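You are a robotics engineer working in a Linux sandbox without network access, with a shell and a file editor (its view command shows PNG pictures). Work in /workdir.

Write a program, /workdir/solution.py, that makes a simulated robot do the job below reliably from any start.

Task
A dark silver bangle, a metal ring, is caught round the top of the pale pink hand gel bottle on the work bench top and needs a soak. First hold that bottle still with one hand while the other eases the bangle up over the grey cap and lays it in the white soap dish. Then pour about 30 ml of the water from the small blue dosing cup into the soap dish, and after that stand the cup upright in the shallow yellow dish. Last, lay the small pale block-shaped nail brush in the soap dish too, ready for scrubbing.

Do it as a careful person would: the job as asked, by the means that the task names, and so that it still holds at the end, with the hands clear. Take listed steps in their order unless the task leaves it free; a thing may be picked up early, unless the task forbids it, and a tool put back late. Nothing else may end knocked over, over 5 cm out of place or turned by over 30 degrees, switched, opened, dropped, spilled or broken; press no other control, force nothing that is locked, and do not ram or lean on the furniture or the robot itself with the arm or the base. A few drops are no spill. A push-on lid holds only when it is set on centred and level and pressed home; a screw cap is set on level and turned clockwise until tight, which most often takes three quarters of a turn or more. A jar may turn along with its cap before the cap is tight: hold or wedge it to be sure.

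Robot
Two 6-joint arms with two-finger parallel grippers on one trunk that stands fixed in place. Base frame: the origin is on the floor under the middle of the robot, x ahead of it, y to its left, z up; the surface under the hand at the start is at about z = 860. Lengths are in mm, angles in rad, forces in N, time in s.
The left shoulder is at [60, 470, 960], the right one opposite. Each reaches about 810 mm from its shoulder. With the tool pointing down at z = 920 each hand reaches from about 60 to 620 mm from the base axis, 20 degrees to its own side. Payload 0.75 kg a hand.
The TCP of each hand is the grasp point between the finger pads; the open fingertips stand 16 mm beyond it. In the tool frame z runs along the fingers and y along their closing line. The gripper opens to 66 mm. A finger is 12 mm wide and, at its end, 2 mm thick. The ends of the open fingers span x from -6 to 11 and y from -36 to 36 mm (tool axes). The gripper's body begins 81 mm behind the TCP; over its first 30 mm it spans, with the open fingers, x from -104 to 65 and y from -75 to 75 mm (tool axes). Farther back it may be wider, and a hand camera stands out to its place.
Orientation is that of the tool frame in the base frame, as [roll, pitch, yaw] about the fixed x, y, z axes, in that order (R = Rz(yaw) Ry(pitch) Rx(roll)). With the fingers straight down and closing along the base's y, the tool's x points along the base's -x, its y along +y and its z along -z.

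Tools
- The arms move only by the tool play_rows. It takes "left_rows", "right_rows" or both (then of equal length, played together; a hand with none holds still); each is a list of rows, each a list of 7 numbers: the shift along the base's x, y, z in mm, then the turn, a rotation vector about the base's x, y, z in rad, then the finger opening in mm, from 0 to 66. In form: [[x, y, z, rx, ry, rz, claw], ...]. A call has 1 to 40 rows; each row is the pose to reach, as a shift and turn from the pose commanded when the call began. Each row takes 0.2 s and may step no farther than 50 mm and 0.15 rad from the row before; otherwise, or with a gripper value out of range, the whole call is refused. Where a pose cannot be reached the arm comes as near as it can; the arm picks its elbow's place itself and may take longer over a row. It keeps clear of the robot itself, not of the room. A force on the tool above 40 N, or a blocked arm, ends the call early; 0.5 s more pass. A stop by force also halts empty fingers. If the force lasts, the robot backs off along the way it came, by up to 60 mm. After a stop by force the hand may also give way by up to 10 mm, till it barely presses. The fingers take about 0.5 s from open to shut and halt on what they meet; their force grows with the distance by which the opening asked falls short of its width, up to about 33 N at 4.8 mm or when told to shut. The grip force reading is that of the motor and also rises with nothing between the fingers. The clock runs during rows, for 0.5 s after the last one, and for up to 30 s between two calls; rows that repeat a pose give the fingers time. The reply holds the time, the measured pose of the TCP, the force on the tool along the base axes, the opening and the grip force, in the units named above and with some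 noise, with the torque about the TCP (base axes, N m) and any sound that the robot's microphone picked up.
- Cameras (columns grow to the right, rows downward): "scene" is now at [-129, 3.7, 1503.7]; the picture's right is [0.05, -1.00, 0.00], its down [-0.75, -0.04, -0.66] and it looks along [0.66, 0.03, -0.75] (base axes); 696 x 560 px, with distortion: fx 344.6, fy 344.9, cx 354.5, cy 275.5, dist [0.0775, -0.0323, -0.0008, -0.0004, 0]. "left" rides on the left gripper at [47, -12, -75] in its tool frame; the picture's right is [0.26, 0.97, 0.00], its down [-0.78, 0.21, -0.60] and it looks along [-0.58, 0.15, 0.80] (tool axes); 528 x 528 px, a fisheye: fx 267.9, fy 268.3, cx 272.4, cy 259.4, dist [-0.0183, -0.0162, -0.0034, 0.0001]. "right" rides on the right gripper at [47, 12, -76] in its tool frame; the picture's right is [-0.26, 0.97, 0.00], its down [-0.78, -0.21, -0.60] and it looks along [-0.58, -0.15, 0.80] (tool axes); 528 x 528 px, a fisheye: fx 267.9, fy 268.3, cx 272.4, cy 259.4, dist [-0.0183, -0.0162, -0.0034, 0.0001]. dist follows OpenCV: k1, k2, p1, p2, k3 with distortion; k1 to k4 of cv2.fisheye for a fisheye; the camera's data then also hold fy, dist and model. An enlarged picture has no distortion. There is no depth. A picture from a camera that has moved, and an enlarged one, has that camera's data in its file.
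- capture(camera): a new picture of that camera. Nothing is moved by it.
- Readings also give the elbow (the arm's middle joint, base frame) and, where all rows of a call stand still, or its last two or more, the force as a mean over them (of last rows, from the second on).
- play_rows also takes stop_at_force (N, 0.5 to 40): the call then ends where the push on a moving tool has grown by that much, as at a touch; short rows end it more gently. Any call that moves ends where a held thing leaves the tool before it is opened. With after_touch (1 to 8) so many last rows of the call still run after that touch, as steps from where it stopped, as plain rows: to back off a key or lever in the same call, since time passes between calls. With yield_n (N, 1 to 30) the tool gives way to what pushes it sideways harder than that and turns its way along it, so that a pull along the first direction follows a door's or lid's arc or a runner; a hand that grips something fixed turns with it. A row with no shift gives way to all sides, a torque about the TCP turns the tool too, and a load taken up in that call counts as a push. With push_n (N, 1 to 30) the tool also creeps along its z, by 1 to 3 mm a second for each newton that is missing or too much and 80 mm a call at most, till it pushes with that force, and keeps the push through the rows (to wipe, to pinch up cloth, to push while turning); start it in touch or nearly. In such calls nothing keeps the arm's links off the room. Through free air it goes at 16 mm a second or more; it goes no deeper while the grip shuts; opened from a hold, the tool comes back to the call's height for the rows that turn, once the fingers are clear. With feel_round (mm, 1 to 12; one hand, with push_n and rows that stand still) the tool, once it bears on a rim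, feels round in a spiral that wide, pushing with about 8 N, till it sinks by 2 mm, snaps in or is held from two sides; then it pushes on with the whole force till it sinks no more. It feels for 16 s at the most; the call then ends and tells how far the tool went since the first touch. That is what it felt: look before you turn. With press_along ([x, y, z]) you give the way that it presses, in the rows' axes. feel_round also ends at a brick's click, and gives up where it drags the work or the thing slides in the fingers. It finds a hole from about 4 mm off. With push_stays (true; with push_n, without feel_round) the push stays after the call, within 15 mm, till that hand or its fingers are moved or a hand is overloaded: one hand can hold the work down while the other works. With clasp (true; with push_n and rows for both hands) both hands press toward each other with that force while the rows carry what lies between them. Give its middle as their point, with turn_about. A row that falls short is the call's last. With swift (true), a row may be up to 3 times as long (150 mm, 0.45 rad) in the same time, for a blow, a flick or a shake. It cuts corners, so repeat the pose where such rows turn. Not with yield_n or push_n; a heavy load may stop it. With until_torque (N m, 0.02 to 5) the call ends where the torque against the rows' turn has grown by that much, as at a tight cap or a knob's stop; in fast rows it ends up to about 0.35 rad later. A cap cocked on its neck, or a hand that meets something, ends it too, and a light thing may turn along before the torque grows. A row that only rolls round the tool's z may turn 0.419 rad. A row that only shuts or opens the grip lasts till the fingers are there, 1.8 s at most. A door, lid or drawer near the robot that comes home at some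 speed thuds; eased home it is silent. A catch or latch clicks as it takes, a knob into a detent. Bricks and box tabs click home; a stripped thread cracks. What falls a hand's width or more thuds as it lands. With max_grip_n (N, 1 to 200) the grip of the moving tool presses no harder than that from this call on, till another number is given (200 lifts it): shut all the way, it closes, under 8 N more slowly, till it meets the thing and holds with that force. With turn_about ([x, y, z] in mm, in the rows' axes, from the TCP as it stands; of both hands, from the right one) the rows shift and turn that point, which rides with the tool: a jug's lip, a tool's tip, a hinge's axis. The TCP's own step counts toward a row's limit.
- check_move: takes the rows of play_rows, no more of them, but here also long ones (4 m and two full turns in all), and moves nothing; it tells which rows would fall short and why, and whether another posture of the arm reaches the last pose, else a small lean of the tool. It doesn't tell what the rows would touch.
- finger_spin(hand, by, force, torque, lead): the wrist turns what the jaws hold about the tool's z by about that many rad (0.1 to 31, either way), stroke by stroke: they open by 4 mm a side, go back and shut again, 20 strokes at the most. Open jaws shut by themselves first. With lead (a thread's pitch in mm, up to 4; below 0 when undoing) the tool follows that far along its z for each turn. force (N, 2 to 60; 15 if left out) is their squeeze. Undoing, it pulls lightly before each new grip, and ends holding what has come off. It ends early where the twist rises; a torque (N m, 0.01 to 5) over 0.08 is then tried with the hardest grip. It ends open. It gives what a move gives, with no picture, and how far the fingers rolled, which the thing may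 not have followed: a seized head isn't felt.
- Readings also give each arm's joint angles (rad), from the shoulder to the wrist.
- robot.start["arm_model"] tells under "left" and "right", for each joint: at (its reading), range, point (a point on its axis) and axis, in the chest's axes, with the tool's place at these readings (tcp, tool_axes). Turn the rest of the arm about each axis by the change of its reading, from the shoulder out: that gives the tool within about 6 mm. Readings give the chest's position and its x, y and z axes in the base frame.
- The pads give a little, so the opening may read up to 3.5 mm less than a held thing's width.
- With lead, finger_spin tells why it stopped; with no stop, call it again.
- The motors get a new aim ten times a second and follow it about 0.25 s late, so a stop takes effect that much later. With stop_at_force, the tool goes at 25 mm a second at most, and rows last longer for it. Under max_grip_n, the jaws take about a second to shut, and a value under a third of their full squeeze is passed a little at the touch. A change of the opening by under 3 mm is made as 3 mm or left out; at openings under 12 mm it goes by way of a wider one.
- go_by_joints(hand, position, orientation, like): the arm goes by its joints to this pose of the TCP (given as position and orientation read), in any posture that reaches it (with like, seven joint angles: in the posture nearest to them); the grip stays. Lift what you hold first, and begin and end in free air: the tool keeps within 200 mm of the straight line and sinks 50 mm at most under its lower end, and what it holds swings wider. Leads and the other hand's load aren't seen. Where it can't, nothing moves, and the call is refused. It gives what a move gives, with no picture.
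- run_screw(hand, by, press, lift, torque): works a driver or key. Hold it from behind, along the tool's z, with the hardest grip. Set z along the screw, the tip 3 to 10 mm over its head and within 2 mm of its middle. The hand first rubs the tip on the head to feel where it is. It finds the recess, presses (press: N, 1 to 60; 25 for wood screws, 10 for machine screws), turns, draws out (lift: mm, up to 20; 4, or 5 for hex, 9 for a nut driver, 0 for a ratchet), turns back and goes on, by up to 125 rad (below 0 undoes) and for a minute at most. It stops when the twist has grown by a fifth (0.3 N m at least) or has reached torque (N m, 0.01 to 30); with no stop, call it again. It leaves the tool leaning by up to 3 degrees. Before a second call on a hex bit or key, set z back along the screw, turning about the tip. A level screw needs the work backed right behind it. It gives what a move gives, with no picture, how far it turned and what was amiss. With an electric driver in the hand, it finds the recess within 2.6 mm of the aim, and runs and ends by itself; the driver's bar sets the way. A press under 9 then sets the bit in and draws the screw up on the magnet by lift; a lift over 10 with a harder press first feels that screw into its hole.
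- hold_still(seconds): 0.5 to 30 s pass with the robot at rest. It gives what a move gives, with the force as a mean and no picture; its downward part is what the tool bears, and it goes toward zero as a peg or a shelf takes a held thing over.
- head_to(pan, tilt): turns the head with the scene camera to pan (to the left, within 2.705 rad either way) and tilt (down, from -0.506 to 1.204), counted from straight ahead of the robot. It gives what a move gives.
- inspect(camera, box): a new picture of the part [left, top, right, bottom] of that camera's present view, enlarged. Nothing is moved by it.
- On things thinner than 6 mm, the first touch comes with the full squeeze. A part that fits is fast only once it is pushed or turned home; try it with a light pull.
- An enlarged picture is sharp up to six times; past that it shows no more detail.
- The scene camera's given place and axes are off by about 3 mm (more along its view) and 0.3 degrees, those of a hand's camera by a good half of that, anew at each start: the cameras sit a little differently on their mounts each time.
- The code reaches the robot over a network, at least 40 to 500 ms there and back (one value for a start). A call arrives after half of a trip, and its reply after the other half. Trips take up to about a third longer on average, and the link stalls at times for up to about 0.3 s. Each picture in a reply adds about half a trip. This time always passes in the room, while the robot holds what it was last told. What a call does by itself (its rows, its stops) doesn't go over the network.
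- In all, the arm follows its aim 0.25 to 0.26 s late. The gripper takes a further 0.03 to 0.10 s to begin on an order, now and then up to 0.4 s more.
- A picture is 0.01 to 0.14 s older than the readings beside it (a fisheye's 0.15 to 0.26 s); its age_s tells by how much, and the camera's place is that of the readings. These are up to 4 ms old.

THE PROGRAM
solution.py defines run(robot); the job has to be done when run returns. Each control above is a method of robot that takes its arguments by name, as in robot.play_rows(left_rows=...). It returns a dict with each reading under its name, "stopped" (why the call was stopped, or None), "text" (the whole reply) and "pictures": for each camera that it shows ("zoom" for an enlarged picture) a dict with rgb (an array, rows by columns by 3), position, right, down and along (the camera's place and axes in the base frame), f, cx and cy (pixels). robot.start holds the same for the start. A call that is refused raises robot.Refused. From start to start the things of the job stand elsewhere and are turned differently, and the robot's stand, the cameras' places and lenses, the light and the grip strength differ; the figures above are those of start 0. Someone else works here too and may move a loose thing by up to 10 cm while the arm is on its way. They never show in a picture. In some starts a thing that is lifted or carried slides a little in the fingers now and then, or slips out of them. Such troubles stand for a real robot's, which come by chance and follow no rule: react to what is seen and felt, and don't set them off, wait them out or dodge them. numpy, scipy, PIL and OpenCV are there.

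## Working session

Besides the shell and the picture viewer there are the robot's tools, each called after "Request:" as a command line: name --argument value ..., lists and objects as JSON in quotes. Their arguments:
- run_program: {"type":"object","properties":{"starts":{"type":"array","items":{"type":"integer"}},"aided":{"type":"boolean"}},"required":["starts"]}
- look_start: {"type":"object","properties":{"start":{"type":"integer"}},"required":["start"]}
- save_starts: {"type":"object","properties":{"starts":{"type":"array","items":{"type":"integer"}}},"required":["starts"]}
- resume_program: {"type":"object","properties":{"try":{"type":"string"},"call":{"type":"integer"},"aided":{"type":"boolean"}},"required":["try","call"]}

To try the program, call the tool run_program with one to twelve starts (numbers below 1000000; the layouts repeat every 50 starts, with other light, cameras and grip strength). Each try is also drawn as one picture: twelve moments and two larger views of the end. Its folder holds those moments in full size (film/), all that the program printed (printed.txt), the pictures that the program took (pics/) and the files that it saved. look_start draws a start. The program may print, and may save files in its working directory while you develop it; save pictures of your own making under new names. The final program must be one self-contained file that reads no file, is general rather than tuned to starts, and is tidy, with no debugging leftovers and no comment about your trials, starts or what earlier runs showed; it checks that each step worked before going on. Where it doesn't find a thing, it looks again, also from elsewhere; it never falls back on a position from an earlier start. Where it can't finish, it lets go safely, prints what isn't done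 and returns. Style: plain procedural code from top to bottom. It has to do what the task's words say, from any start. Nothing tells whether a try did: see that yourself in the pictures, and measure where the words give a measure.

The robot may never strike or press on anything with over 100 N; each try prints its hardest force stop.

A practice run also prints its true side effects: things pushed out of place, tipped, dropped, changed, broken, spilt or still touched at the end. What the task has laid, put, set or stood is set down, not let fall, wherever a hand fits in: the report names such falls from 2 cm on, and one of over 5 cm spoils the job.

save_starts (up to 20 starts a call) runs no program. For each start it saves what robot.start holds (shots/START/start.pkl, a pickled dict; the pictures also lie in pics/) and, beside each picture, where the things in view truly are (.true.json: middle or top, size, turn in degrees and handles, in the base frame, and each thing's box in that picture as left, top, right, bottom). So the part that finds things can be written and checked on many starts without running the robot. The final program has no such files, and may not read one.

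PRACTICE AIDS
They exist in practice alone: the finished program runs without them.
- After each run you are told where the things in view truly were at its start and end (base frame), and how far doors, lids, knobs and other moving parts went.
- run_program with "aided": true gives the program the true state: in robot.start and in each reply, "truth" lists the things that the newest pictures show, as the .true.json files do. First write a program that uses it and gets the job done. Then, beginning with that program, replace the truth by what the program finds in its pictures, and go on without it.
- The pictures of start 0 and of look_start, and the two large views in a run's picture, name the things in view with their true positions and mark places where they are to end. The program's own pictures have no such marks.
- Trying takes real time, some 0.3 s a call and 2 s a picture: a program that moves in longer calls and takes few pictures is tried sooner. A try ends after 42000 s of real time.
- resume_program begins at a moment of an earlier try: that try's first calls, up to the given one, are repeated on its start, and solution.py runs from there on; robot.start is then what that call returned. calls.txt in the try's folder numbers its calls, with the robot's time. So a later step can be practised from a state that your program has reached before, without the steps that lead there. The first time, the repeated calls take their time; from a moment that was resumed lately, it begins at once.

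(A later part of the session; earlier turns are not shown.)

```bash
cd /workdir; cat src/e_look.py
```

```text
# ---------------------------------------------------------------- taking pictures

def scene_view(job):
    return view_of(job.robot.capture(camera="scene")["pictures"]["scene"])


def zoom_on(job, scene, point):
    """An enlarged picture of the scene round a point."""
    size = np.array([116, 94])
    corner = np.clip(project(scene, point)[0] - size / 2, 0, scene["hidden"].shape[::-1] - size)
    box = [int(value) for value in (*corner, *(corner + size))]
    return view_of(job.robot.inspect(camera="scene", box=box)["pictures"]["zoom"])


def hand_view(arm):
    """A picture from the hand, without the part that the hand itself covers."""
    view = view_of(arm.robot.capture(camera=arm.side)["pictures"][arm.side])
    arm.read = view["pose"] @ inverse(arm.mount)
    view["pose"] = tool_of(arm) @ arm.eye
    for side, back in itertools.product((-1, 1), range(0, 80, 20)):
        hide(view, carried(tool_of(arm), [*finger_corners(side, arm.width, back),
                                          *finger_corners(side, arm.width, back + 20)]))
    view["hidden"] = cv2.dilate(view["hidden"], np.ones((5, 5), np.uint8))
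    rows, columns = np.indices(view["hidden"].shape)
    view["hidden"][(np.hypot(rows - 264, columns - 264) > 258) | (rows > 440)] = 1
    return view


def fit(view, things, spread, search=0):
    """The motion that best lays things, given as (name, pose), on the view, and the share of
    their outlines that it matches. Guesses are tried up to search mm across the line of sight."""
    centre = centre_of(*things[0])
    sight = unit(centre - view["pose"][:3, 3]) if spread[2] else UP
    across = unit(np.cross(sight, view["pose"][:3, 1]))

    def merit(result):
        distance = np.linalg.norm(carried(result[0], centre) - centre)
        return result[1] - 0.08 * (distance / max(search, 18)) ** 2

    def tried_round(start, radii, scope):
        results = []
        for radius in radii:
            for x, y, _ in circle(radius, 0, max(radius * 2 // 3, 6) if radius else 1):
                guess = shifted(start, x * across + y * np.cross(sight, across))
                motion, match = align(view, [(name, guess @ pose) for name, pose in things],
                                      carried(guess, centre), spread, scope)
                results.append((motion @ guess, match))
        return sorted(results, key=merit, reverse=True)

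    rough = tried_round(np.eye(4), range(0, int(search) + 1, 9), 7)
    starts = []
    for motion, match in rough:
        apart = [np.linalg.norm(carried(motion, centre) - carried(s, centre)) for s in starts]
        if len(starts) < 3 and match >= 0.7 * rough[0][1] and min(apart, default=np.inf) > 4:
            starts.append(motion)
    radii = (0, 4) if search else (0,)
    fine = max((tried_round(start, radii, 3)[0] for start in starts), key=merit)
    return fine if merit(fine) > merit(rough[0]) - 0.02 else rough[0]


def standing(name):
    """How far a thing that stands on the bench may be from a guess."""
    return [7, 7, 0, 0, 0, 0.15 * (name in OBLONG)]


# ---------------------------------------------------------------- surveying the bench

OVERTURNED = pose_of(BRUSH_HEIGHT * UP, turned([np.pi, 0, 0]))


def likely_places(job, view, name, area=BENCH_AREA):
    """A brush that has fallen may also lie with its wooden back up."""
    level = BENCH + RING_TUBE * (name == "bangle")
    places = [pose for likeness, pose in candidates(view, name, area, level) if likeness > 0.2]
    if name == "brush" and name in job.lifted:
        places += [pose @ OVERTURNED for _, pose in candidates(view, "back of brush", area)]
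    return places


def placed(job, view, name, guess):
    """The match and the pose of a thing that stands near a guess, however it is turned."""
    level = BENCH + RING_TUBE * (name == "bangle")
    if name == "cup" and gap(guess, job.things.get("yellow dish", np.eye(4))) < 40:
        level += YELLOW_FLOOR
    if name == "yellow dish" and "cup" in job.things:
        hide(view, carried(job.things["cup"], SHAPES["cup"]))
    lie = OVERTURNED if name == "brush" and guess[2, 2] < 0 else np.eye(4)
    best = (-1, None)
    for yaw in bearing(guess[:, 0]) + np.radians([0, 30, -30, 60, -60, 90]):
        pose = pose_of([*guess[:2, 3], level], turned(yaw * UP)) @ lie
        motion, match = fit(view, [(name, pose)], standing(name), 27)
        if match > best[0]:
            best = (match, motion @ pose)
        if name not in OBLONG or match > SURE[name] + 0.08:
            break
    return best


def seen_from_head(job, scene, name):
    """The pose of a thing that stands on the bench, or None."""
    best = (SURE[name], None)
    known = [job.things[name]] if name in job.things else []
    for guess in known + likely_places(job, scene, name):
        match, pose = placed(job, zoom_on(job, scene, centre_of(name, guess)), name, guess)
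        if match > best[0]:
            best = (match, pose)
        if match > SURE[name] + 0.08:
            break
    return best[1]


def seen_from_above(job, name):
    """The same, from a free hand that looks down on one part of the bench after another."""
    for arm, side in ((job.left, 1), (job.right, -1)):
        if arm.load or arm is job.holder:
            continue
        for x, y in np.array([[300, 280], [300, 70], [480, 70], [480, 280]]) * [1, side]:
            outward = bearing([x, y, 0] - SHOULDERS[arm.side])
            travel(arm, pose_of([x, y, TRAVEL_HEIGHT] - 60 * heading(outward),
                                tool_turn(outward, 0.35)))
            view = hand_view(arm)
            for guess in likely_places(job, view, name, (x - 130, x + 130, y - 130, y + 130)):
                _, pose = placed(job, view, name, guess)
                if fit(view, [(name, pose)], [10, 10, 10, 0.05, 0.05, 0])[1] > SURE[name] + 0.2:
                    park(job, arm)
                    return pose
        park(job, arm)
    return None


def unmoved(job, scene, name):
    if name not in job.things:
        return False
    pose = job.things[name]
    motion, match = fit(scene, [(name, pose)], standing(name))
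    return match > 0.6 and gap(motion @ pose, pose) < 6


def seen_on_bottle(job, scene):
    """The bangle sits level on the bottle's shoulder or, once it has fallen back, askew."""
    seat = shifted(job.things["bottle"], RING_SEAT * UP)
    zoom, best = zoom_on(job, scene, seat[:3, 3]), (SURE["bangle"], None)
    for tilt in [np.zeros(3), *circle(0.24, 0, 8 * ("bangle" in job.lifted))]:
        guess = turned_about(seat[:3, 3] - 22 * UP, tilt) @ seat
        motion, match = fit(zoom, [("bangle", guess)], [3, 3, 1, 0.1, 0.1, 0], 9 * (not any(tilt)))
        if match > best[0]:
            best = (match, seat if tilt_of(motion @ guess) < 0.08 else motion @ guess)
    return best[1]


def seen_in_soap_dish(job, scene, name):
    """In the white dish the bangle shows by its darkness, and the brush by its wooden back."""
    dish = job.things["soap dish"]
    zoom = zoom_on(job, scene, centre_of("soap dish", dish))
    hide(zoom, carried(dish, oval(*np.subtract(SOAP_AXES, SOAP_WALL + 2), SOAP_HEIGHT)))
    sign = -np.log(zoom["smooth"][..., 1] + 6) if name == "bangle" else -2 * zoom["blueness"]
    sign = sign[zoom["hidden"] > 0]
    seen = np.mean(sign > np.median(sign) + 0.5) > 0.008
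    return shifted(dish, IN_DISH[name] * UP) if seen else None


def find(job, scene, name):
    """Look for a thing wherever the job so far may have brought it."""
    pose = None
    if name == "bangle" and "bottle" in job.things and name not in job.laid:
        pose = seen_on_bottle(job, scene)
    if pose is None and name in job.lifted and name in IN_DISH:
        pose = seen_in_soap_dish(job, scene, name)
    return seen_from_head(job, scene, name) if pose is None else pose


def survey(job, *needed):
    """Find the things anew, with the hands out of the way; search on for those needed."""
    for arm in (job.left, job.right):
        if arm is not job.holder:
            park(job, arm)
    scene = scene_view(job)
    for name in ("bottle", "soap dish", "bangle", "cup", "yellow dish", "brush"):
        if name in (job.left.load, job.right.load) or name == "bottle" and job.holder:
            continue
        if name not in needed and (name in job.laid or unmoved(job, scene, name)):
            continue
        pose = find(job, scene, name)
        if pose is None and name in needed:
            pose = seen_from_above(job, name)
            if pose is None:
                raise Setback(f"the {name} is not found")
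        if pose is not None:
            job.things[name] = pose
    if not job.holder:
        job.clutter = clutter_in(job, scene)
    return scene


def clutter_in(job, scene):
    """Points that fill all the room which unknown things on the bench may take up. Clear plastic
    hardly shows, so a wide thing is taken to be tall and to have a handle on its near side."""
    for name, pose in job.things.items():
        hide(scene, carried(pose, SHAPES[name]))
    known = cv2.dilate(scene["hidden"], np.ones((9, 9), np.uint8))
    grid = np.moveaxis(np.mgrid[100:780:6, -480:500:6, BENCH:BENCH + 1][..., 0], 0, -1)

    def seen_at(image, z):
        pixels = project(scene, grid.reshape(-1, 3) + z * UP)
        return sampled(image, pixels.reshape(len(grid), -1, 2))

    bare = seen_at(scene["bare"], 0)
    taken = np.uint8((bare < 0.4) & (np.cumsum(bare > 0.9, 0) > 5) & (seen_at(known, 0) == 0))
    taken = cv2.morphologyEx(taken, cv2.MORPH_OPEN, np.ones((2, 2), np.uint8)) > 0
    rows, columns = 6 * np.mgrid[-14:15, -14:15]
    jug = np.uint8((np.hypot(rows, columns) < 50) | (rows > 0) & (abs(columns) < 13))
    tall = cv2.dilate(cv2.erode(np.uint8(taken), np.ones((10, 10), np.uint8)), jug) > 0
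    points = [np.zeros((1, 3))]
    for z in range(0, 160, 12):
        taken &= seen_at(scene["bare"], z) < 0.6
        points.append(grid[taken | tall & (z < 140)] + z * UP)
    return cKDTree(np.vstack(points))


def lies_in(job, name, dish, radius):
    place = centre_of(name, job.things[name]) - job.things[dish][:3, 3]
    return np.hypot(*place[:2]) < radius and place[2] < SOAP_HEIGHT


def on_bottle(job):
    return "bangle" in job.things and gap(
        job.things["bangle"], shifted(job.things["bottle"], RING_SEAT * UP)) < 30


# ---------------------------------------------------------------- steering a hand by sight

def check_load(arm, view):
    """Find out whether the load has slid in the fingers, and leave it out of the view."""
    own = {**view, "pose": arm.eye}
    if arm.load == "cup":
        own["hidden"] = own["black"] = np.zeros_like(view["hidden"])
    _, as_before = fit(own, [(arm.load, arm.hold)], [0.2, 0.2, 0.2, 0, 0, 0])
    best, held = max(as_before + 0.08, SURE[arm.load]), arm.hold
    pivot, swings = centre_of(arm.load, held), [(0, 0, 9), (0, -0.15, 0), (0, 0.15, 0)]
    if arm.load == "bangle":
        pivot = TIP - 5 * UP
        swings = itertools.product((0, -0.15, 0.15, -0.3, 0.3), (0, -0.2, 0.2), (0,))
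    for droop, pitch, search in swings:
        guess = turned_about(pivot, [droop, pitch, 0]) @ held
        motion, match = fit(own, [(arm.load, guess)], [4, 1.5, 4, 0.15, 0.25, 0.08], search)
        if match > best:
            best, arm.hold = match, motion @ guess
    points = carried(tool_of(arm) @ arm.hold, SHAPES[arm.load])
    if arm.load == "bangle":
        sections = points.reshape(8, -1, 3)
        for k in range(sections.shape[1]):
            hide(view, sections[:, [k - 1, k]].reshape(-1, 3))
    else:
        hide(view, points)


def look(job, arm, name):
    """Correct where the hand is taken to be by where its camera sees a thing."""
    view, things = hand_view(arm), [(name, job.things[name])]
    if arm.load:
        check_load(arm, view)
    if name in ("bottle", "bangle") and on_bottle(job):
        things = [("front of bangle", job.things["bangle"]), ("bottle", job.things["bottle"])]
        things = things[::-1] if name == "bottle" else things
    centre = centre_of(*things[0])
    effect = influence(arm.side, arm.read)
    effect[:3] += np.cross(effect[3:].T, centre - tool_of(arm)[:3, 3]).T
    expected = effect @ arm.doubt @ effect.T
    limit = np.sqrt(3 * np.trace(expected[:3, :3])) + 14
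    motion, match = fit(view, things, [10, 10, 10, 0.05, 0.05, 0.08 * (name in OBLONG)],
                        min(limit, 45))
    miss = np.r_[centre - carried(motion, centre), -turn_of(motion)]
    if match < SURE[name] or np.linalg.norm(miss[:3]) > limit:
        arm.doubt = arm.doubt + READING_DOUBT / 3
        raise Setback(f"the {arm.side} hand does not see the {name} where it was")
    sight = centre - view["pose"][:3, 3]
    noise = np.diag([0.4, 0.4, 0.4, 0.025, 0.025, 0.035 if name in OBLONG else 9]) ** 2
    noise[:3, :3] += np.outer(sight, sight) * 0.008 ** 2
    gain = arm.doubt @ effect.T @ np.linalg.inv(expected + noise)
    arm.error = arm.error + gain @ miss
    arm.doubt = arm.doubt - gain @ effect @ arm.doubt + 100 * DRIFT


# ---------------------------------------------------------------- water

def cup_cells():
    """Points spread evenly through the inside of the cup, and the ml that each stands for."""
    low, high = np.array([[-24, -24, CUP_FLOOR], [24, 24, CUP_HEIGHT]])
    points = low + (high - low) * (np.arange(30000)[:, None] * [0.81917, 0.67104, 0.5497] % 1)
    inside = np.hypot(*points[:, :2].T) < cup_bore(points[:, 2])
    return points[inside], np.prod(high - low) / 1000 / len(points)


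CUP_CELLS, CELL_ML = cup_cells()


def water_under(cup, level):
    return CELL_ML * np.sum(carried(cup, CUP_CELLS)[:, 2] < level)


def lip_of(cup):
    rim = carried(cup, circle(CUP_MOUTH_RADIUS, CUP_HEIGHT, 120))
    return rim[rim[:, 2].argmin()]


def water_seen(view, cup):
    """The ml in the cup, from the line where its far wall turns from blue to grey."""
    eye = carried(inverse(cup), view["pose"][:3, 3])
    wall = np.array([z * UP + cup_bore(z) * heading(bearing(-eye) + angle)
                     for z in np.arange(CUP_FLOOR, CUP_HEIGHT - 1.5, 0.2)
                     for angle in np.linspace(-0.6, 0.6, 25)])
    at_rim = wall + (eye - wall) * (CUP_HEIGHT - wall[:, 2:]) / (eye[2] - wall[:, 2:])
    wall = carried(cup, wall[np.hypot(*at_rim[:, :2].T) < CUP_MOUTH_RADIUS - 1.5])
    blueness = sampled(view["blueness"], project(view, wall)[None])[0]
    levels, steps = np.arange(wall[:, 2].min(), wall[:, 2].max(), 0.1), []
    for level in levels:
        above, below = (blueness[abs(wall[:, 2] - level - side) < 1.5] for side in (1.5, -1.5))
        steps.append(above.mean() - below.mean() if min(len(above), len(below)) > 60 else 0)
    return water_under(cup, levels[np.argmax(steps)]) if max(steps) > 0.1 else 0.0
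```

```bash
cd /workdir; cat src/f_task.py
```

```text
# ---------------------------------------------------------------- taking and putting

def degrees(*values):
    return np.radians(np.arange(*values))


def approach(job, arm, name, near):
    """Bring the hand to a pose near a thing, looking at the thing on the way and there."""
    rise(job, arm)
    travel(arm, lookout(job, arm, name, near))
    look(job, arm, name)
    move(arm, near, 20 if arm.load == "cup" else 30, 2)
    look(job, arm, name)


def reach(job, arm, name, near, goal, tolerance):
    approach(job, arm, name, near)
    if gap(near, goal) > 60:
        near = between(near, goal, 0.38)
        move(arm, near, 15, 2)
        look(job, arm, name)
    settle(arm, near, np.add(tolerance, (1, 1, 6)))
    move(arm, goal, 15)
    settle(arm, goal, tolerance)


def grip(arm, name, force, widths):
    set_claw(arm, 0, force)
    if not widths[0] < arm.width < widths[1]:
        raise Setback(f"the {arm.side} hand has not got hold of the {name}")


def take(job, arm, name, force, widths):
    grip(arm, name, force, widths)
    job.lifted[name] = job.things.pop(name)
    arm.load, arm.hold = name, inverse(tool_of(arm)) @ job.lifted[name]


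def release(job, arm, opening, back):
    if arm.load:
        job.things[arm.load], arm.load = tool_of(arm) @ arm.hold, None
        set_claw(arm, arm.width + 4.5)
    set_claw(arm, min(opening, OPEN))
    move(arm, backed(tool_of(arm), back), 20, 0)


def set_down(job, arm):
    """Put the load on a free part of the bench, best where it was taken from."""
    rise(job, arm)
    check_load(arm, hand_view(arm))
    home, options = job.lifted[arm.load][:2, 3], []
    held = cup_turn(arm, 0) if arm.load == "cup" else tool_of(arm)[:3, :3]
    level = BENCH + 1 - (load_points(arm.load, arm.hold) @ held.T)[:, 2].min()
    places = [home, *itertools.product(range(260, 500, 40), range(-300, 301, 40))]
    for (x, y), offset in itertools.product(places, degrees(-60, 61, 20)):
        outward = bearing([x, y, 0] - SHOULDERS[arm.side])
        turn = turned((outward + offset - bearing(held[:, 2])) * UP) @ held
        options.append((np.linalg.norm(home - [x, y]) / 50 + offset ** 2,
                        way(pose_of([x, y, TRAVEL_HEIGHT], turn), pose_of([x, y, level], turn))))
    above, _, near, goal = cheapest(job, arm, options, OPEN)
    travel(arm, above)
    move(arm, near, 20, 0)
    move(arm, goal, 10)
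    settle(arm, goal, 3.5, 1)
    release(job, arm, arm.width + 16, 55)


def dish_height(points, margin):
    """The height of the soap dish under points in its frame, its wall thickened by a margin."""
    outward = np.hypot(points[..., 0] / 54, points[..., 1] / 41.5) + margin / 48
    return np.interp(outward, [0.74, 0.86, 1, 1.08 + margin / 24, 1.1 + margin / 24],
                     [SOAP_FLOOR, 17, SOAP_HEIGHT, SOAP_HEIGHT, 0])


def layings(job, side, start, name, hold, opening):
    """Ways down into the soap dish and out again; they cost by what the load has left to drop."""
    dish, centre = job.things["soap dish"], centre_of(name, hold)
    load, fingers = load_points(name, hold) - centre, finger_points(opening) - centre
    floor = IN_DISH["bangle"] + RING_TUBE + 2 if name == "brush" else SOAP_FLOOR
    shifts = np.array([[x, y, 0] for x in range(-12, 13, 4) for y in (-4, 0, 4)], float)
    outward = bearing(dish[:3, 3] - SHOULDERS[side])
    options = []
    for azimuth, lean, roll in itertools.product(outward + degrees(-60, 61, 15), degrees(0, 50, 8),
                                                 degrees(-180, 180, 30)):
        turn = tool_turn(azimuth, lean, roll)
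        if abs((turn @ hold[:3, :3])[2, 2]) < 0.55:
            continue
        under, beside = (shifts[:, None] + points @ turn.T @ dish[:3, :3]
                         for points in (load, fingers))
        heights = np.maximum((np.maximum(dish_height(under, 1), floor) - under[..., 2]).max(1),
                             (dish_height(beside, 4) + 1 - beside[..., 2]).max(1))
        best = np.argmin(heights + 0.15 * np.linalg.norm(shifts, axis=1))
        goal = pose_of(carried(dish, shifts[best] + heights[best] * UP) - turn @ centre, turn)
        near = shifted(goal, (SOAP_HEIGHT + 10 - heights[best] - under[best, :, 2].min()) * UP)
        options.append((((heights[best] - floor) / 9) ** 2 + effort(start, near),
                        [near, between(near, goal, 0.5), goal, backed(goal, 25), backed(goal, 50)]))
    return options


def lay_in_soap_dish(job, arm):
    opening = arm.width + 9

    def plan():
        options = layings(job, arm.side, tool_of(arm), arm.load, arm.hold, opening)
        return cheapest(job, arm, options, opening, ("soap dish", "bangle"))

    rise(job, arm)
    approach(job, arm, "soap dish", plan()[0])
    near, _, goal, *_ = plan()
    if effort(tool_of(arm), near) > 0.2:
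        move(arm, near, 20)
        look(job, arm, "soap dish")
    move(arm, goal, 12)
    settle(arm, goal, 3.5, 1)
    release(job, arm, opening, 50)


def handiest(job, name, grasps):
    """The hand and the grasp that best suit both taking a thing and laying it in the soap dish.
    Each kind of grasp is given as the opening, the thing's width and its options."""
    best = (2 * COST_LIMIT, None)
    for arm in (job.left, job.right):
        room, ranking, limit = room_for(job, arm, (name,)), [], min(best[0], COST_LIMIT)
        for opening, width, options in grasps:
            cost, poses = best_of(job, arm.side, room, options, finger_points(opening), limit)
            if poses:
                ranking.append((cost, poses, opening, width))
                limit = min(limit, cost + 8)
        room = room_for(job, arm, ("soap dish", "bangle", name))
        for cost, poses, opening, width in sorted(ranking, key=lambda entry: entry[0])[:4]:
            if cost + 3 < best[0]:
                hold = inverse(poses[-1]) @ job.things[name]
                ends = np.vstack([finger_points(width + 9), load_points(name, hold)])
                options = layings(job, arm.side, poses[0], name, hold, width + 9)
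                cost += best_of(job, arm.side, room, options, ends, best[0])[0]
                if cost < best[0]:
                    best = (cost, (arm, poses[0], poses[-1], opening, width))
    if best[1] is None:
        raise Setback(f"neither hand finds a free way to the {name}")
    return best[1]


# ---------------------------------------------------------------- the bangle

def hold_bottle(job):
    arm, options = job.right, []
    for azimuth, lean in itertools.product(degrees(10, 121, 10), degrees(56, 73, 4)):
        grasp = pose_of(job.things["bottle"][:3, 3] + 55 * UP, tool_turn(azimuth, lean))
        options.append((((azimuth - 1.2) / 0.5) ** 2, way(backed(grasp, 75), grasp)))
    near, *_, grasp = cheapest(job, arm, options, OPEN, ("bottle", "bangle"))
    arm.claw = OPEN
    reach(job, arm, "bottle", near, grasp, (5, 2, 5))
    grip(arm, "bottle", 15, (50, 63))
    job.holder = arm


def let_go_of_bottle(job):
    if job.holder:
        arm, job.holder = job.holder, None
        release(job, arm, OPEN, 55)


def pinch_at(ring, azimuth, lean, roll):
    """The pose in which the fingertips enclose the bangle's near side."""
    frame = turned(np.cross(UP, ring[:3, 2]) * np.sign(ring[2, 2]))
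    pose = pose_of(ring[:3, 3] - RING_RADIUS * frame @ heading(azimuth),
                   frame @ tool_turn(azimuth, lean, roll))
    return pose @ pose_of([0, 0, 5.3] - TIP)


def ease_off_bottle(job):
    arm, ring, options = job.left, job.things["bangle"], []
    outward = bearing(ring[:3, 3] - SHOULDERS[arm.side])
    for offset, lean, roll, steeper in itertools.product(degrees(-40, 41, 10), degrees(54, 79, 4),
                                                         (np.pi / 2, -np.pi / 2), (0, 0.08)):
        pinch = pinch_at(ring, outward + offset, lean, roll)
        forward = heading(outward + offset)
        top = shifted(turned_about(ring[:3, 3], steeper * np.cross(forward, UP)) @ pinch,
                      56 * UP - 1.5 * forward)
        options.append((((lean - 0.94) / 0.15) ** 2 + offset ** 2 + (roll < 0) + 10 * steeper,
                        [backed(pinch, 35), pinch, top]))
    near, pinch, top = cheapest(job, arm, options, 24, ("bottle", "bangle"))
    arm.claw = 24
    approach(job, arm, "bangle", near)
    move(arm, backed(pinch, 8), 12)
    look(job, arm, "bangle")
    move(arm, pinch, 8)
    settle(arm, pinch, (3, 3, 1.5))
    take(job, arm, "bangle", 25, (4, 12))
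    move(arm, top, 8)


def pick_up_bangle(job):
    """Take the bangle where it lies flat, with one finger inside it."""
    grasps = []
    for lean, roll in itertools.product(degrees(0, 21, 10), (np.pi / 2, -np.pi / 2)):
        pinches = [shifted(pinch_at(job.things["bangle"], azimuth, lean, roll), 2.5 * UP)
                   for azimuth in degrees(0, 360, 20)]
        grasps.append((26, 2 * RING_TUBE, [(0, way(shifted(p, 35 * UP), p)) for p in pinches]))
    arm, near, pinch, arm.claw, _ = handiest(job, "bangle", grasps)
    reach(job, arm, "bangle", near, pinch, (4, 3, 1.5))
    take(job, arm, "bangle", 25, (4, 12))


def carrier(job):
    return job.left if job.left.load else job.right if job.right.load else None


def soak_bangle(job):
    survey(job, "bottle", "soap dish", "bangle")
    if not carrier(job) and not lies_in(job, "bangle", "soap dish", 30):
        if on_bottle(job):
            if not job.holder:
                hold_bottle(job)
            ease_off_bottle(job)
        else:
            let_go_of_bottle(job)
            survey(job, "bangle")
            pick_up_bangle(job)
    if carrier(job):
        lay_in_soap_dish(job, carrier(job))
    let_go_of_bottle(job)
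    survey(job, "soap dish", "bangle")
    if not lies_in(job, "bangle", "soap dish", 30):
        raise Setback("the bangle does not lie in the soap dish")
    job.laid.add("bangle")


# ---------------------------------------------------------------- the cup

def take_cup(job):
    """The farther off the soap dish is, the flatter the hand lies."""
    arm, cup, options = job.left, job.things["cup"], []
    outward = bearing(cup[:3, 3] - SHOULDERS[arm.side])
    far = np.linalg.norm(job.things["soap dish"][:3, 3] - SHOULDERS[arm.side])
    wish = np.interp(far, [600, 700], [0.9, 1.0])
    for offset, lean in itertools.product(degrees(-70, 71, 10), degrees(45, 58, 3)):
        grasp = pose_of(cup[:3, 3] + 38 * UP, tool_turn(outward + offset, lean))
        options.append((offset ** 2 + ((lean - wish) / 0.1) ** 2, way(backed(grasp, 75), grasp)))
    near, *_, grasp = cheapest(job, arm, options, OPEN, ("cup",))
    arm.claw = OPEN
    reach(job, arm, "cup", near, grasp, (4, 3, 4))
    take(job, arm, "cup", 12, (40, 55))
    move(arm, shifted(tool_of(arm), 30 * UP), 10)
    check_load(arm, hand_view(arm))


def check_hold_on_cup(job, arm):
    """A cup that hangs by its rim or has swung far in the fingers is put back, to be taken anew."""
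    hand = inverse(arm.hold)
    if job.attempt < 3 and (hand[2, 3] > CUP_HEIGHT - 5 or np.pi - tilt_of(hand) < 0.62):
        set_down(job, arm)
        raise Setback("the cup has slid in the fingers")


def rolled(pose, angle):
    return pose @ pose_of(np.zeros(3), turned(angle * UP))


def roll_that_leaves(arm, tool, sense, water):
    """How far the tool must roll for the cup to keep so many ml."""
    rolls = sense * np.linspace(2.6, 0, 53)
    cups = [rolled(tool, roll) @ arm.hold for roll in rolls]
    kept = np.maximum.accumulate([water_under(cup, lip_of(cup)[2]) for cup in cups])
    return np.interp(water, kept, rolls)


def low_over(dish, arm, turn):
    """Some water clings to the cup's wall and leaves at its foot. So the tipped cup has both its
    lip and its foot over the dish, and goes down as far as the rim."""
    cup = pose_of(np.zeros(3), turn) @ arm.hold
    middle = lip_of(cup) - 25 * cup[:3, 2]
    lowest = (end_points(arm, arm.width) @ turn.T)[:, 2].min()
    return pose_of(dish[:3, 3] - [*middle[:2], lowest - SOAP_HEIGHT], turn)


def pouring(job, arm, keep):
    """The poses from the full cup over the soap dish to the one that keeps so many ml. The cup
    best lies along the dish and dips forward a little, which takes its lip away from the finger."""
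    dish, options = job.things["soap dish"], []
    outward = bearing(dish[:3, 3] - SHOULDERS[arm.side])
    for sense, dip in itertools.product((-1, 1), degrees(-16, 9, 4) * (job.water < 60)):
        level = pose_of(np.zeros(3), turned([0, dip, 0]) @ cup_turn(arm, 0))
        rolls = [roll_that_leaves(arm, level, sense, ml) for ml in (job.water + 6, keep)]
        for offset in degrees(-70, 71, 10):
            turn = turned((outward + offset) * UP) @ level[:3, :3]
            first, last = (low_over(dish, arm, turn @ turned(roll * UP)) for roll in rolls)
            start = pose_of(first[:3, 3] + 12 * UP, turn)
            across = (last @ arm.hold)[:3, 2] @ dish[:3, 1]
            cost = (offset ** 2 + ((0.14 - dip) / 0.12) ** 2 + 3 * across ** 2
                    + (max(abs(rolls[1]) - 1.9, 0) / 0.12) ** 2 + effort(tool_of(arm), start))
            options.append((cost, [*way(start, first, 3), *way(first, last, 3)[1:]]))
    return cheapest(job, arm, options, arm.width, ("soap dish",))


def pour(job, arm, amount):
    """Water runs over the rim ever more slowly, so the cup is tipped for a few ml more."""
    keep = max(job.water - amount - 4, 0.3)
    approach(job, arm, "soap dish", pouring(job, arm, keep)[0])
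    check_hold_on_cup(job, arm)
    start, _, first, _, last = pouring(job, arm, keep)
    if effort(tool_of(arm), start) > 0.2:
        move(arm, start, 20)
        look(job, arm, "soap dish")
    job.measured = False
    try:
        move(arm, first, 30, 0)
        move(arm, last, 16, 10)
    finally:
        move(arm, start, 35, 0)


def measure_held_water(job, arm):
    """Show the cup to the scene camera, tipped a little toward it."""
    rise(job, arm)
    tip = turned(np.clip((62 - job.water) / 50, 0, 0.35) * np.array([-0.3, -1, 0]))
    options = [(rising / 100, way(tool_of(arm), pose_of([290, 150, TRAVEL_HEIGHT + rising],
                                                        tip @ cup_turn(arm, -1.5)), 8))
               for rising in (0, 40, 80, 120)]
    travel(arm, cheapest(job, arm, options, arm.width)[-1])
    cup = tool_of(arm) @ arm.hold
    zoom = zoom_on(job, scene_view(job), centre_of("cup", cup))
    motion, match = fit(zoom, [("cup", cup)], [10, 10, 6, 0.06, 0.06, 0.06], 27)
    if match < SURE["cup"]:
        raise Setback("the cup is not seen in the hand")
    water = water_seen(zoom, motion @ cup)
    if water > job.water + 4:
        raise Setback("the water is not seen in the cup")
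    job.water, job.measured = water, True


def measure_standing_water(job, scene):
    cup = job.things["cup"]
    zoom = zoom_on(job, scene, centre_of("cup", cup))
    water = water_seen(zoom, fit(zoom, [("cup", cup)], standing("cup"))[0] @ cup)
    if water < DOSE / 2:
        raise Setback("too little water is seen in the cup")
    job.filled = job.water = water


def pour_water(job):
    arm = job.left
    if not arm.load:
        scene = survey(job, "cup", "soap dish")
        if job.filled is None:
            measure_standing_water(job, scene)
        take_cup(job)
        check_hold_on_cup(job, arm)
    for pours_left in (3, 2, 1, 0):
        if not job.measured:
            measure_held_water(job, arm)
        missing = DOSE - (job.filled - job.water)
        if missing < 3 or job.water < 3:
            return
        if pours_left:
            pour(job, arm, missing)
    raise Setback("too little water has come out of the cup")


def standings(job, arm):
    """Ways to stand the held cup in the middle of the yellow dish and to draw the hand back."""
    dish, options = job.things["yellow dish"], []
    outward = bearing(dish[:3, 3] - SHOULDERS[arm.side])
    for offset in degrees(-80, 81, 10):
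        turn = cup_turn(arm, outward + offset)
        goal = pose_of(dish[:3, 3] + (YELLOW_FLOOR + 0.5) * UP - turn @ arm.hold[:3, 3], turn)
        near = shifted(goal, 35 * UP)
        options.append((offset ** 2 + effort(tool_of(arm), near), [near, goal, backed(goal, 55)]))
    return cheapest(job, arm, options, OPEN, ("yellow dish",))


def stand_cup(job):
    arm = job.left
    if not arm.load:
        survey(job, "cup", "yellow dish")
        if lies_in(job, "cup", "yellow dish", 22):
            return
        take_cup(job)
    approach(job, arm, "yellow dish", standings(job, arm)[0])
    near, goal, _ = standings(job, arm)
    if effort(tool_of(arm), near) > 0.2:
        move(arm, near, 20)
        look(job, arm, "yellow dish")
    move(arm, goal, 10)
    settle(arm, goal, 3.5, 1)
    release(job, arm, arm.width + 16, 55)
    survey(job, "cup", "yellow dish")
    if not lies_in(job, "cup", "yellow dish", 22):
        raise Setback("the cup does not stand in the yellow dish")


# ---------------------------------------------------------------- the brush

def take_brush(job):
    """Take the brush's wooden back by its long sides or, where those are hemmed in, by its ends."""
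    brush, grasps = job.things["brush"], []
    lowest = BENCH + (0.5 if brush[2, 2] > 0 else 3)
    for quarter, lean in itertools.product((0, 2, 1, 3), degrees(-48, 49, 12)):
        width, options = BRUSH_SIZE[1 - quarter % 2], []
        for skew, sideways in itertools.product(degrees(-24, 25, 8), degrees(-15, 16, 5)):
            azimuth = bearing(brush[:, 0]) + quarter * np.pi / 2 + skew
            turn = turned(sideways * heading(azimuth)) @ tool_turn(azimuth, lean)
            grasp = pose_of(brush[:3, 3] - turn @ TIP, turn)
            grasp[2, 3] += lowest - carried(grasp, finger_points(width + 8))[:, 2].min()
            cost = 2 * (quarter % 2) + (sideways * width / 2.9) ** 2 + (skew * width / 3.6) ** 2
            options += [(cost + (lean / 0.5) ** 2, [backed(grasp, 35), grasp]),
                        (cost + (lean / 0.5) ** 2 + 0.5, [shifted(grasp, 35 * UP), grasp])]
        grasps.append((min(width + 18, OPEN), width, options))
    arm, near, grasp, arm.claw, width = handiest(job, "brush", grasps)
    reach(job, arm, "brush", near, grasp, (5, 3, 2.5))
    take(job, arm, "brush", 15, (width - 8, width + 6))
    move(arm, near, 15)
    check_load(arm, hand_view(arm))


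def lay_brush(job):
    survey(job, "soap dish", "brush")
    if not carrier(job) and not lies_in(job, "brush", "soap dish", 35):
        take_brush(job)
    if carrier(job):
        lay_in_soap_dish(job, carrier(job))
        survey(job, "soap dish", "brush")
    if not lies_in(job, "brush", "soap dish", 35):
        raise Setback("the brush does not lie in the soap dish")


# ---------------------------------------------------------------- the job

STEPS = [("laying the bangle in the soap dish", soak_bangle),
         ("pouring the water", pour_water),
         ("standing the cup in the yellow dish", stand_cup),
         ("laying the brush in the soap dish", lay_brush)]


def step_back(job):
    """Draw empty hands out from among the things, and look at the bench again."""
    for arm in (job.left, job.right):
        if not arm.load and arm is not job.holder and tool_of(arm)[2, 3] < BENCH + 150:
            release(job, arm, max(arm.claw, arm.width + 12), 45)
    survey(job)


def managed(job, step):
    for job.attempt in range(5):
        try:
            if job.attempt:
                step_back(job)
            step(job)
            return True
        except (Setback, job.robot.Refused) as trouble:
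            print(f"Setback: {trouble}")
    return False


def give_up(job):
    """Set a load down, and take the hands away."""
    if carrier(job):
        set_down(job, carrier(job))
    let_go_of_bottle(job)
    for arm in (job.left, job.right):
        park(job, arm)


def run(robot):
    job = SimpleNamespace(robot=robot, left=new_arm(robot, "left"), right=new_arm(robot, "right"),
                          things={}, clutter=cKDTree(np.zeros((1, 3))), holder=None, lifted={},
                          laid=set(), filled=None, water=None, measured=True, attempt=0)
    robot.head_to(pan=0.05, tilt=0.85)
    for number, (_, step) in enumerate(STEPS):
        if not managed(job, step):
            managed(job, give_up)
            print("Not done:", "; ".join(what for what, _ in STEPS[number:]))
            return
    print(f"Done, with {job.filled - job.water:.0f} ml poured.")
```

```bash
cd /workdir; cat dev/mock.py; cat dev/ed.py; cat dev/build.sh; nproc
```

```text
import sys; sys.path.insert(0,'/workdir/dev')
import lib, collections
from lib import *
L=pickle.load(open('/workdir/dev/layouts.pkl','rb'))
def clutter_pts(th):
    pts={}
    for t in th:
        if 'size' not in t or t['name'] in NAMES.values() or t['name'].endswith(' cap') or t['centre'][2]<850 or t['centre'][2]>1050: continue
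        s=np.array(t['size'])/2
        if t['name']=='measuring jug':
            c=np.array(t['centre']); h=np.array(t['handles'][0]); d=unit((h-c)*[1,1,0])
            p=np.vstack([surface([(50,0),(60,145)])+[c[0],c[1],860]-15*d]+[np.linspace(c*[1,1,0]+r*d+s*np.cross(d,UP)+890*UP,c*[1,1,0]+r*d+s*np.cross(d,UP)+top*UP,12) for s in (-8,8) for r,top in((55,995),(65,995),(75,992),(86,980))])
        else: p=carried(pose_of(t['centre'],turned(np.radians(t['yaw'])*UP)),block(-s,s,10))
        pts[t['name'],tuple(t['centre'])]=p
    return np.vstack(list(pts.values()))
def stand_of(i): return tuple([t for t in L[i][1] if t['name']=='measuring jug' and 'centre' in t][0]['centre'][:2])
SCENES=pickle.load(open('/workdir/dev/scenes.pkl','rb')) if glob.glob('/workdir/dev/scenes.pkl') else {}
class Refused(Exception): pass
def trial(i,verbose=False,change=None):
    P,th=L[i]; P={k:v.copy() for k,v in P.items()}
    if change: change(P)
    st=pickle.load(open(f'/workdir/shots/{i}/start.pkl','rb')); cl=cKDTree(clutter_pts(th))
    tool={h:read_pose(st,h) for h in('left','right')}; width={'left':66,'right':66}; S=SimpleNamespace(t=0,job=None,notes=[],worst=collections.defaultdict(lambda:(1e9,'')))
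    def phase():
        f=sys._getframe(); n=[]
        while f: n.append(f.f_code.co_name); f=f.f_back
        return '/'.join(x for x in n[::-1] if x not in('<module>','trial','run','managed','move','play','play_rows','phase','low','<lambda>','main','mapstar','worker','_bootstrap','_launch','__init__','_Popen','start','_repopulate_pool_static','_repopulate_pool','Pool','pick','cheapest'))
    def low(key,v):
        if v<S.worst[key][0]: S.worst[key]=(v,phase())
    def play_rows(left_rows=None,right_rows=None,max_grip_n=None):
        h='left' if left_rows else 'right'; rows=np.array(left_rows or right_rows); arm=getattr(S.job,h); base=tool[h]
        d=np.diff(np.vstack([np.zeros(6),rows[:,:6]]),axis=0)
        assert len(rows)<=40 and np.linalg.norm(d[:,:3],axis=1).max()<=50 and np.linalg.norm(d[:,3:],axis=1).max()<=0.15
        S.t+=0.2*len(rows)+0.8; o='right' if h=='left' else 'left'
        trees={n:cKDTree(carried(p,SHAPES[n])) for n,p in S.job.things.items()}; ot=cKDTree(carried(tool[o],np.vstack([HAND,finger_points(width[o])])))
        q0=joints_at(h,base)
        for r in rows:
            p=stepped(base,r[:6]); q=joints_at(h,p); body=carried(p,HAND); fing=carried(p,np.vstack([finger_points(max(width[h],0)),load_points(arm.load,arm.hold)]))
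            low('-reach',-np.linalg.norm(wrist_of(h,p))); low('bend',np.degrees(q[4])); low('-bend',-np.degrees(q[4])); low('-dq',-np.degrees(abs(q-q0).max())); q0=q
            low('-twist',-np.degrees(abs(q[[3,5]]).max()))
            low('bench',body[:,2].min()-BENCH); low('clutter',cl.query(np.vstack([body,fing]),distance_upper_bound=80)[0].min()); low('hands',ot.query(np.vstack([body,fing]),distance_upper_bound=80)[0].min())
            for n,t in trees.items():
                low('body',t.query(body,distance_upper_bound=60)[0].min())
                ph=phase(); ok=(n in('bottle','bangle') and any(k in ph for k in('hold_bottle','ease_off','let_go_of'))) or (n in('soap dish','bangle','brush') and 'lay_in' in ph) or (n=='cup' and('take_cup' in ph or 'stand_cup/release' in ph)) or (n=='yellow dish' and 'stand_cup' in ph) or(n=='brush' and 'take_brush' in ph) or (n=='soap dish' and 'pour' in ph) or 'pick_up' in ph
                if not ok: low('ends',t.query(fing,distance_upper_bound=60)[0].min())
            if arm.load=='cup' and phase().split('/')[-1]!='pour': low('-cuptilt',-np.degrees(tilt_of(p@arm.hold)))
        tool[h]=p; arm.slack=np.zeros(6)
        if rows[-1,6]==0:
            if not arm.load and S.job.holder is not arm:
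                n=min(trees,key=lambda n:np.linalg.norm(centre_of(n,S.job.things[n])-p[:3,3])+(0 if n!='soap dish' else 100)); width[h]={'bottle':57,'bangle':7,'cup':47,'brush':getattr(S,'width',22)}[n]
        else: width[h]=rows[-1,6]
        r={'stopped':None,h+'_width':width[h],h+'_position':p[:3,3],h+'_orientation':Rotation.from_matrix(p[:3,:3]).as_euler('xyz')}
        return r
    robot=SimpleNamespace(start=st,play_rows=play_rows,head_to=lambda **k:None,Refused=Refused)
    def survey(job,*needed):
        S.job=job
        if not job.things: job.things.update(P); job.filled=job.water=44.3
        for arm in(job.left,job.right):
            if arm is not job.holder: lib.park(job,arm)
        job.clutter=cl
        if __import__("os").environ.get("SEEN"):
            if not hasattr(S,'seen'):
                rs=sorted(SCENES[stand_of(i)],key=lambda r:r[0]%50!=i); _,pic,things=rs[0]; S.seen=clutter_in(SimpleNamespace(things=things),view_of(pic))
            job.clutter=S.seen
        for n in('bangle','brush'):
            if n in job.things and n in job.lifted and n not in job.laid:
                S.notes.append('%s drop %.0f tilt %.0f'%(n,job.things[n][2,3]-BENCH-IN_DISH[n],np.degrees(tilt_of(job.things[n])))); job.laid.add(n)
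                job.things[n]=shifted(job.things['soap dish'],IN_DISH[n]*UP)
    lib.survey=survey; lib.friction_at=lambda *a:np.zeros(6)
    def look(job,arm,name):
        S.t+=0.9; s=carried(inverse(tool_of(arm)@arm.eye),centre_of(name,job.things[name])); low('-offaxis',-np.degrees(angle_between(s,UP)))
    def check_load(arm,view):
        import os
        if arm.load=='cup' and os.environ.get('SLIDE') and not getattr(S,'slid',0):
            S.slid=1; d,p=eval(os.environ['SLIDE']); arm.hold=turned_about(TIP-5*UP,[0,np.radians(p),0])@arm.hold@pose_of(-d*UP)
            S.notes.append('slid h %.0f lean %.0f'%(inverse(arm.hold)[2,3],180-np.degrees(tilt_of(arm.hold))))
    lib.look=look; lib.check_load=check_load; lib.hand_view=lambda a:None; lib.zoom_on=lambda *a:None; lib.scene_view=lambda *a:None
    lib.fit=lambda *a:(np.eye(4),1); lib.water_seen=lambda *a:14.3
    def cheapest_(job,arm,options,width,touched=(),limit=COST_LIMIT):
        c,poses=best_of(job,arm.side,room_for(job,arm,touched),options,end_points(arm,width)); ph=phase().replace('/cheapest_','')
        if -c<S.worst['-cost'][0] and 'rise' not in ph: S.worst['-cost']=(-c,ph)
        if ph.endswith('pour/pouring'):
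            dish=job.things['soap dish']; cups=[p@arm.hold for p in poses]; pts=np.vstack([carried(inverse(dish)@between(a,b,s),end_points(arm,width)) for a,b in zip(poses,poses[1:]) for s in np.linspace(0,1,5)])
            rim=oval(55.5,43,SOAP_HEIGHT-2,200); S.pour='pour c%.1f dip %.0f roll %.0f across %.2f rim %.0f'%(c,np.degrees(tilt_of(cups[0]))*np.sign(cups[0][:2,2]@poses[0][:2,2]),np.degrees(turn_of(inverse(poses[0])@poses[-1])[2]),abs(cups[-1][:3,2]@dish[:3,1]),cKDTree(rim).query(pts)[0].min()-2)
        if verbose:
            p=poses[-1]; print('   %-60s %s cost %.1f az %.0f lean %.0f at %s'%(ph,arm.side[0],c,np.degrees(bearing(p[:,2])),np.degrees(np.arccos(-p[2,2])),(p[:3,3]-BENCH*UP).round(0)),'q',np.degrees(joints_at(arm.side,p)).round(0))
        if c>limit: raise Setback('no way '+ph)
        return poses
    def handiest_(job,name,grasps):
        t=time.time(); r=HANDIEST(job,name,grasps); S.width=r[4]-1; S.notes.append('[%s w%.0f lean %.0f %.1fs]'%(r[0].side[0],r[4],np.degrees(np.arccos(-r[2][2,2])),time.time()-t)); return r
    lib.cheapest=cheapest_; lib.handiest=handiest_; out=[]; lib.print=lambda *a:out.append(' '.join(map(str,a)))
    lib.run(robot)
    S.notes=[n for n in S.notes if n.startswith("slid") or not __import__("os").environ.get("POUR")]+[getattr(S,"pour","")]
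    return i,S.t,S.notes,dict(S.worst),out
HANDIEST=lib.handiest
LIM={'-reach':-590,'bend':12,'-bend':-122,'-dq':-35,'-twist':-170,'bench':16,'clutter':18,'hands':12,'body':11,'ends':9,'-cuptilt':-24,'-cost':-12,'-offaxis':-56}
def show(r,all=False):
    i,t,notes,w,out=r; print(i,'t %.0f'%t,*notes,*[o for o in out if not o.startswith('Done')],*['\n      %s %.0f %s'%(k,*v) for k,v in w.items() if all or v[0]<LIM[k]])
if __name__=='__main__':
    if len(sys.argv)==2: show(trial(int(sys.argv[1]),True),True)
    else:
        from multiprocessing import Pool
        for r in Pool(2).imap(trial,list(map(int,sys.argv[1:])) or range(50)): show(r)
def sub(path, old, new, count=1):
    s=open(path).read(); assert s.count(old)>=1, (path, old); open(path,'w').write(s.replace(old,new,count))
def span(path, start, end, new):
    s=open(path).read(); a=s.index(start); b=s.index(end,a) if end else len(s); open(path,'w').write(s[:a]+new+s[b:])
A,B,C,D,L,T=['/workdir/src/'+n+'.py' for n in('a_geom','b_see','c_arm','d_plan','e_look','f_task')]
#!/bin/bash
cd /workdir; cat src/[a-y]_*.py > solution.py; [ "$1" = rec ] && cat dev/z_rec.py >> solution.py; python -m py_compile solution.py && wc -l solution.py; rm -rf __pycache__
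2
```

```bash
cd /workdir; export OMP_NUM_THREADS=1 OPENBLAS_NUM_THREADS=1; POUR=1 SEEN=1 timeout 570 python dev/mock.py $(seq 0 45) 47 48 49 2>&1 | tee /tmp/mock_seen.txt | cut -c1-170
```

```text
0 t 189 pour c0.2 dip 8 roll 101 across 0.04 rim 11 
      -cost -16 soak_bangle/hold_bottle
1 t 182 pour c0.1 dip 8 roll -95 across 0.10 rim 10
2 t 183 pour c0.5 dip 8 roll -101 across 0.28 rim 9 
      -cost -16 soak_bangle/hold_bottle
3 t 182 pour c0.1 dip 8 roll -95 across 0.10 rim 10
4 t 183 pour c0.2 dip 8 roll -95 across 0.20 rim 10
5 t 182 pour c0.1 dip 8 roll 101 across 0.04 rim 11 
      -cost -16 soak_bangle/hold_bottle
6 t 181 pour c2.7 dip 4 roll 87 across 0.38 rim 9 
      clutter 3 pour_water/pour 
      -cost -13 soak_bangle/lay_in_soap_dish/plan
7 t 195 pour c0.0 dip 8 roll -101 across 0.07 rim 10
8 t 179 pour c0.5 dip 8 roll 95 across 0.40 rim 9
9 t 182 pour c0.1 dip 8 roll -95 across 0.17 rim 10
10 t 179 pour c0.0 dip 8 roll 101 across 0.02 rim 10
11 t 180 pour c0.2 dip 8 roll 101 across 0.24 rim 12
12 t 183 pour c0.1 dip 8 roll -101 across 0.17 rim 9
13 t 183 pour c0.8 dip 4 roll -87 across 0.24 rim 10
14 t 201 pour c0.0 dip 8 roll -95 across 0.03 rim 11 
      -twist -174 lay_brush/take_brush/reach/approach 
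      body 9 lay_brush/take_brush/reach 
      -cost -17 lay_brush/take_brush/reach/approach/lookout
15 t 186 pour c0.2 dip 8 roll -95 across 0.20 rim 10
16 t 182 pour c0.1 dip 8 roll -95 across 0.10 rim 10
17 t 191 pour c0.1 dip 8 roll -95 across 0.18 rim 10
18 t 182 pour c0.1 dip 8 roll -95 across 0.10 rim 10
19 t 187 pour c0.1 dip 8 roll -90 across 0.21 rim 10
20 t 186 pour c0.2 dip 8 roll 101 across 0.12 rim 10
21 t 181 pour c0.2 dip 8 roll 95 across 0.20 rim 10
22 t 181 pour c0.1 dip 8 roll -101 across 0.02 rim 10
23 t 182 pour c3.3 dip 4 roll 87 across 0.33 rim 10 
      clutter 5 pour_water/pour 
      -cost -14 soak_bangle/lay_in_soap_dish/plan
24 t 184 pour c0.1 dip 8 roll -109 across 0.13 rim 11 
      -cost -16 stand_cup/standings
25 t 183 pour c0.8 dip 8 roll -101 across 0.49 rim 9
26 t 185 pour c0.0 dip 8 roll 109 across 0.08 rim 10
27 t 181 pour c0.8 dip 8 roll 101 across 0.26 rim 10 
      clutter 15 pour_water/pour
28 t 180 pour c0.3 dip 8 roll 95 across 0.26 rim 9 
      clutter 15 pour_water/pour/approach
29 t 189 pour c0.2 dip 8 roll 101 across 0.17 rim 10 
      clutter 18 pour_water/take_cup/reach
multiprocessing.pool.RemoteTraceback: 
"""
Traceback (most recent call last):
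  File "/workdir/dev/mock.py", line 92, in trial
    lib.run(robot)
    ~~~~~~~^^^^^^^
  File "/workdir/src/f_task.py", line 472, in run
    if not managed(job, step):
           ~~~~~~~^^^^^^^^^^^
  File "/workdir/src/f_task.py", line 450, in managed
    step(job)
    ~~~~^^^^^
  File "/workdir/src/f_task.py", line 212, in soak_bangle
    survey(job, "bottle", "soap dish", "bangle")
    ~~~~~~^^^^^^^^^^^^^^^^^^^^^^^^^^^^^^^^^^^^^^
  File "/workdir/dev/mock.py", line 63, in survey
    rs=sorted(SCENES[stand_of(i)],key=lambda r:r[0]%50!=i); _,pic,things=rs[0]; S.seen=clutter_in(SimpleNamespace(things=things),view_of(pic))
              ~~~~~~^^^^^^^^^^^^^
KeyError: (np.float64(550.0), np.float64(50.0))
"""

The above exception was the direct cause of the following exception:

Traceback (most recent call last):
  File "/workdir/dev/mock.py", line 103, in <module>
    for r in Pool(2).imap(trial,list(map(int,sys.argv[1:])) or range(50)): show(r)
             ~~~~~~~~~~~~^^^^^^^^^^^^^^^^^^^^^^^^^^^^^^^^^^^^^^^^^^^^^^^^
KeyError: (np.float64(550.0), np.float64(50.0))
```

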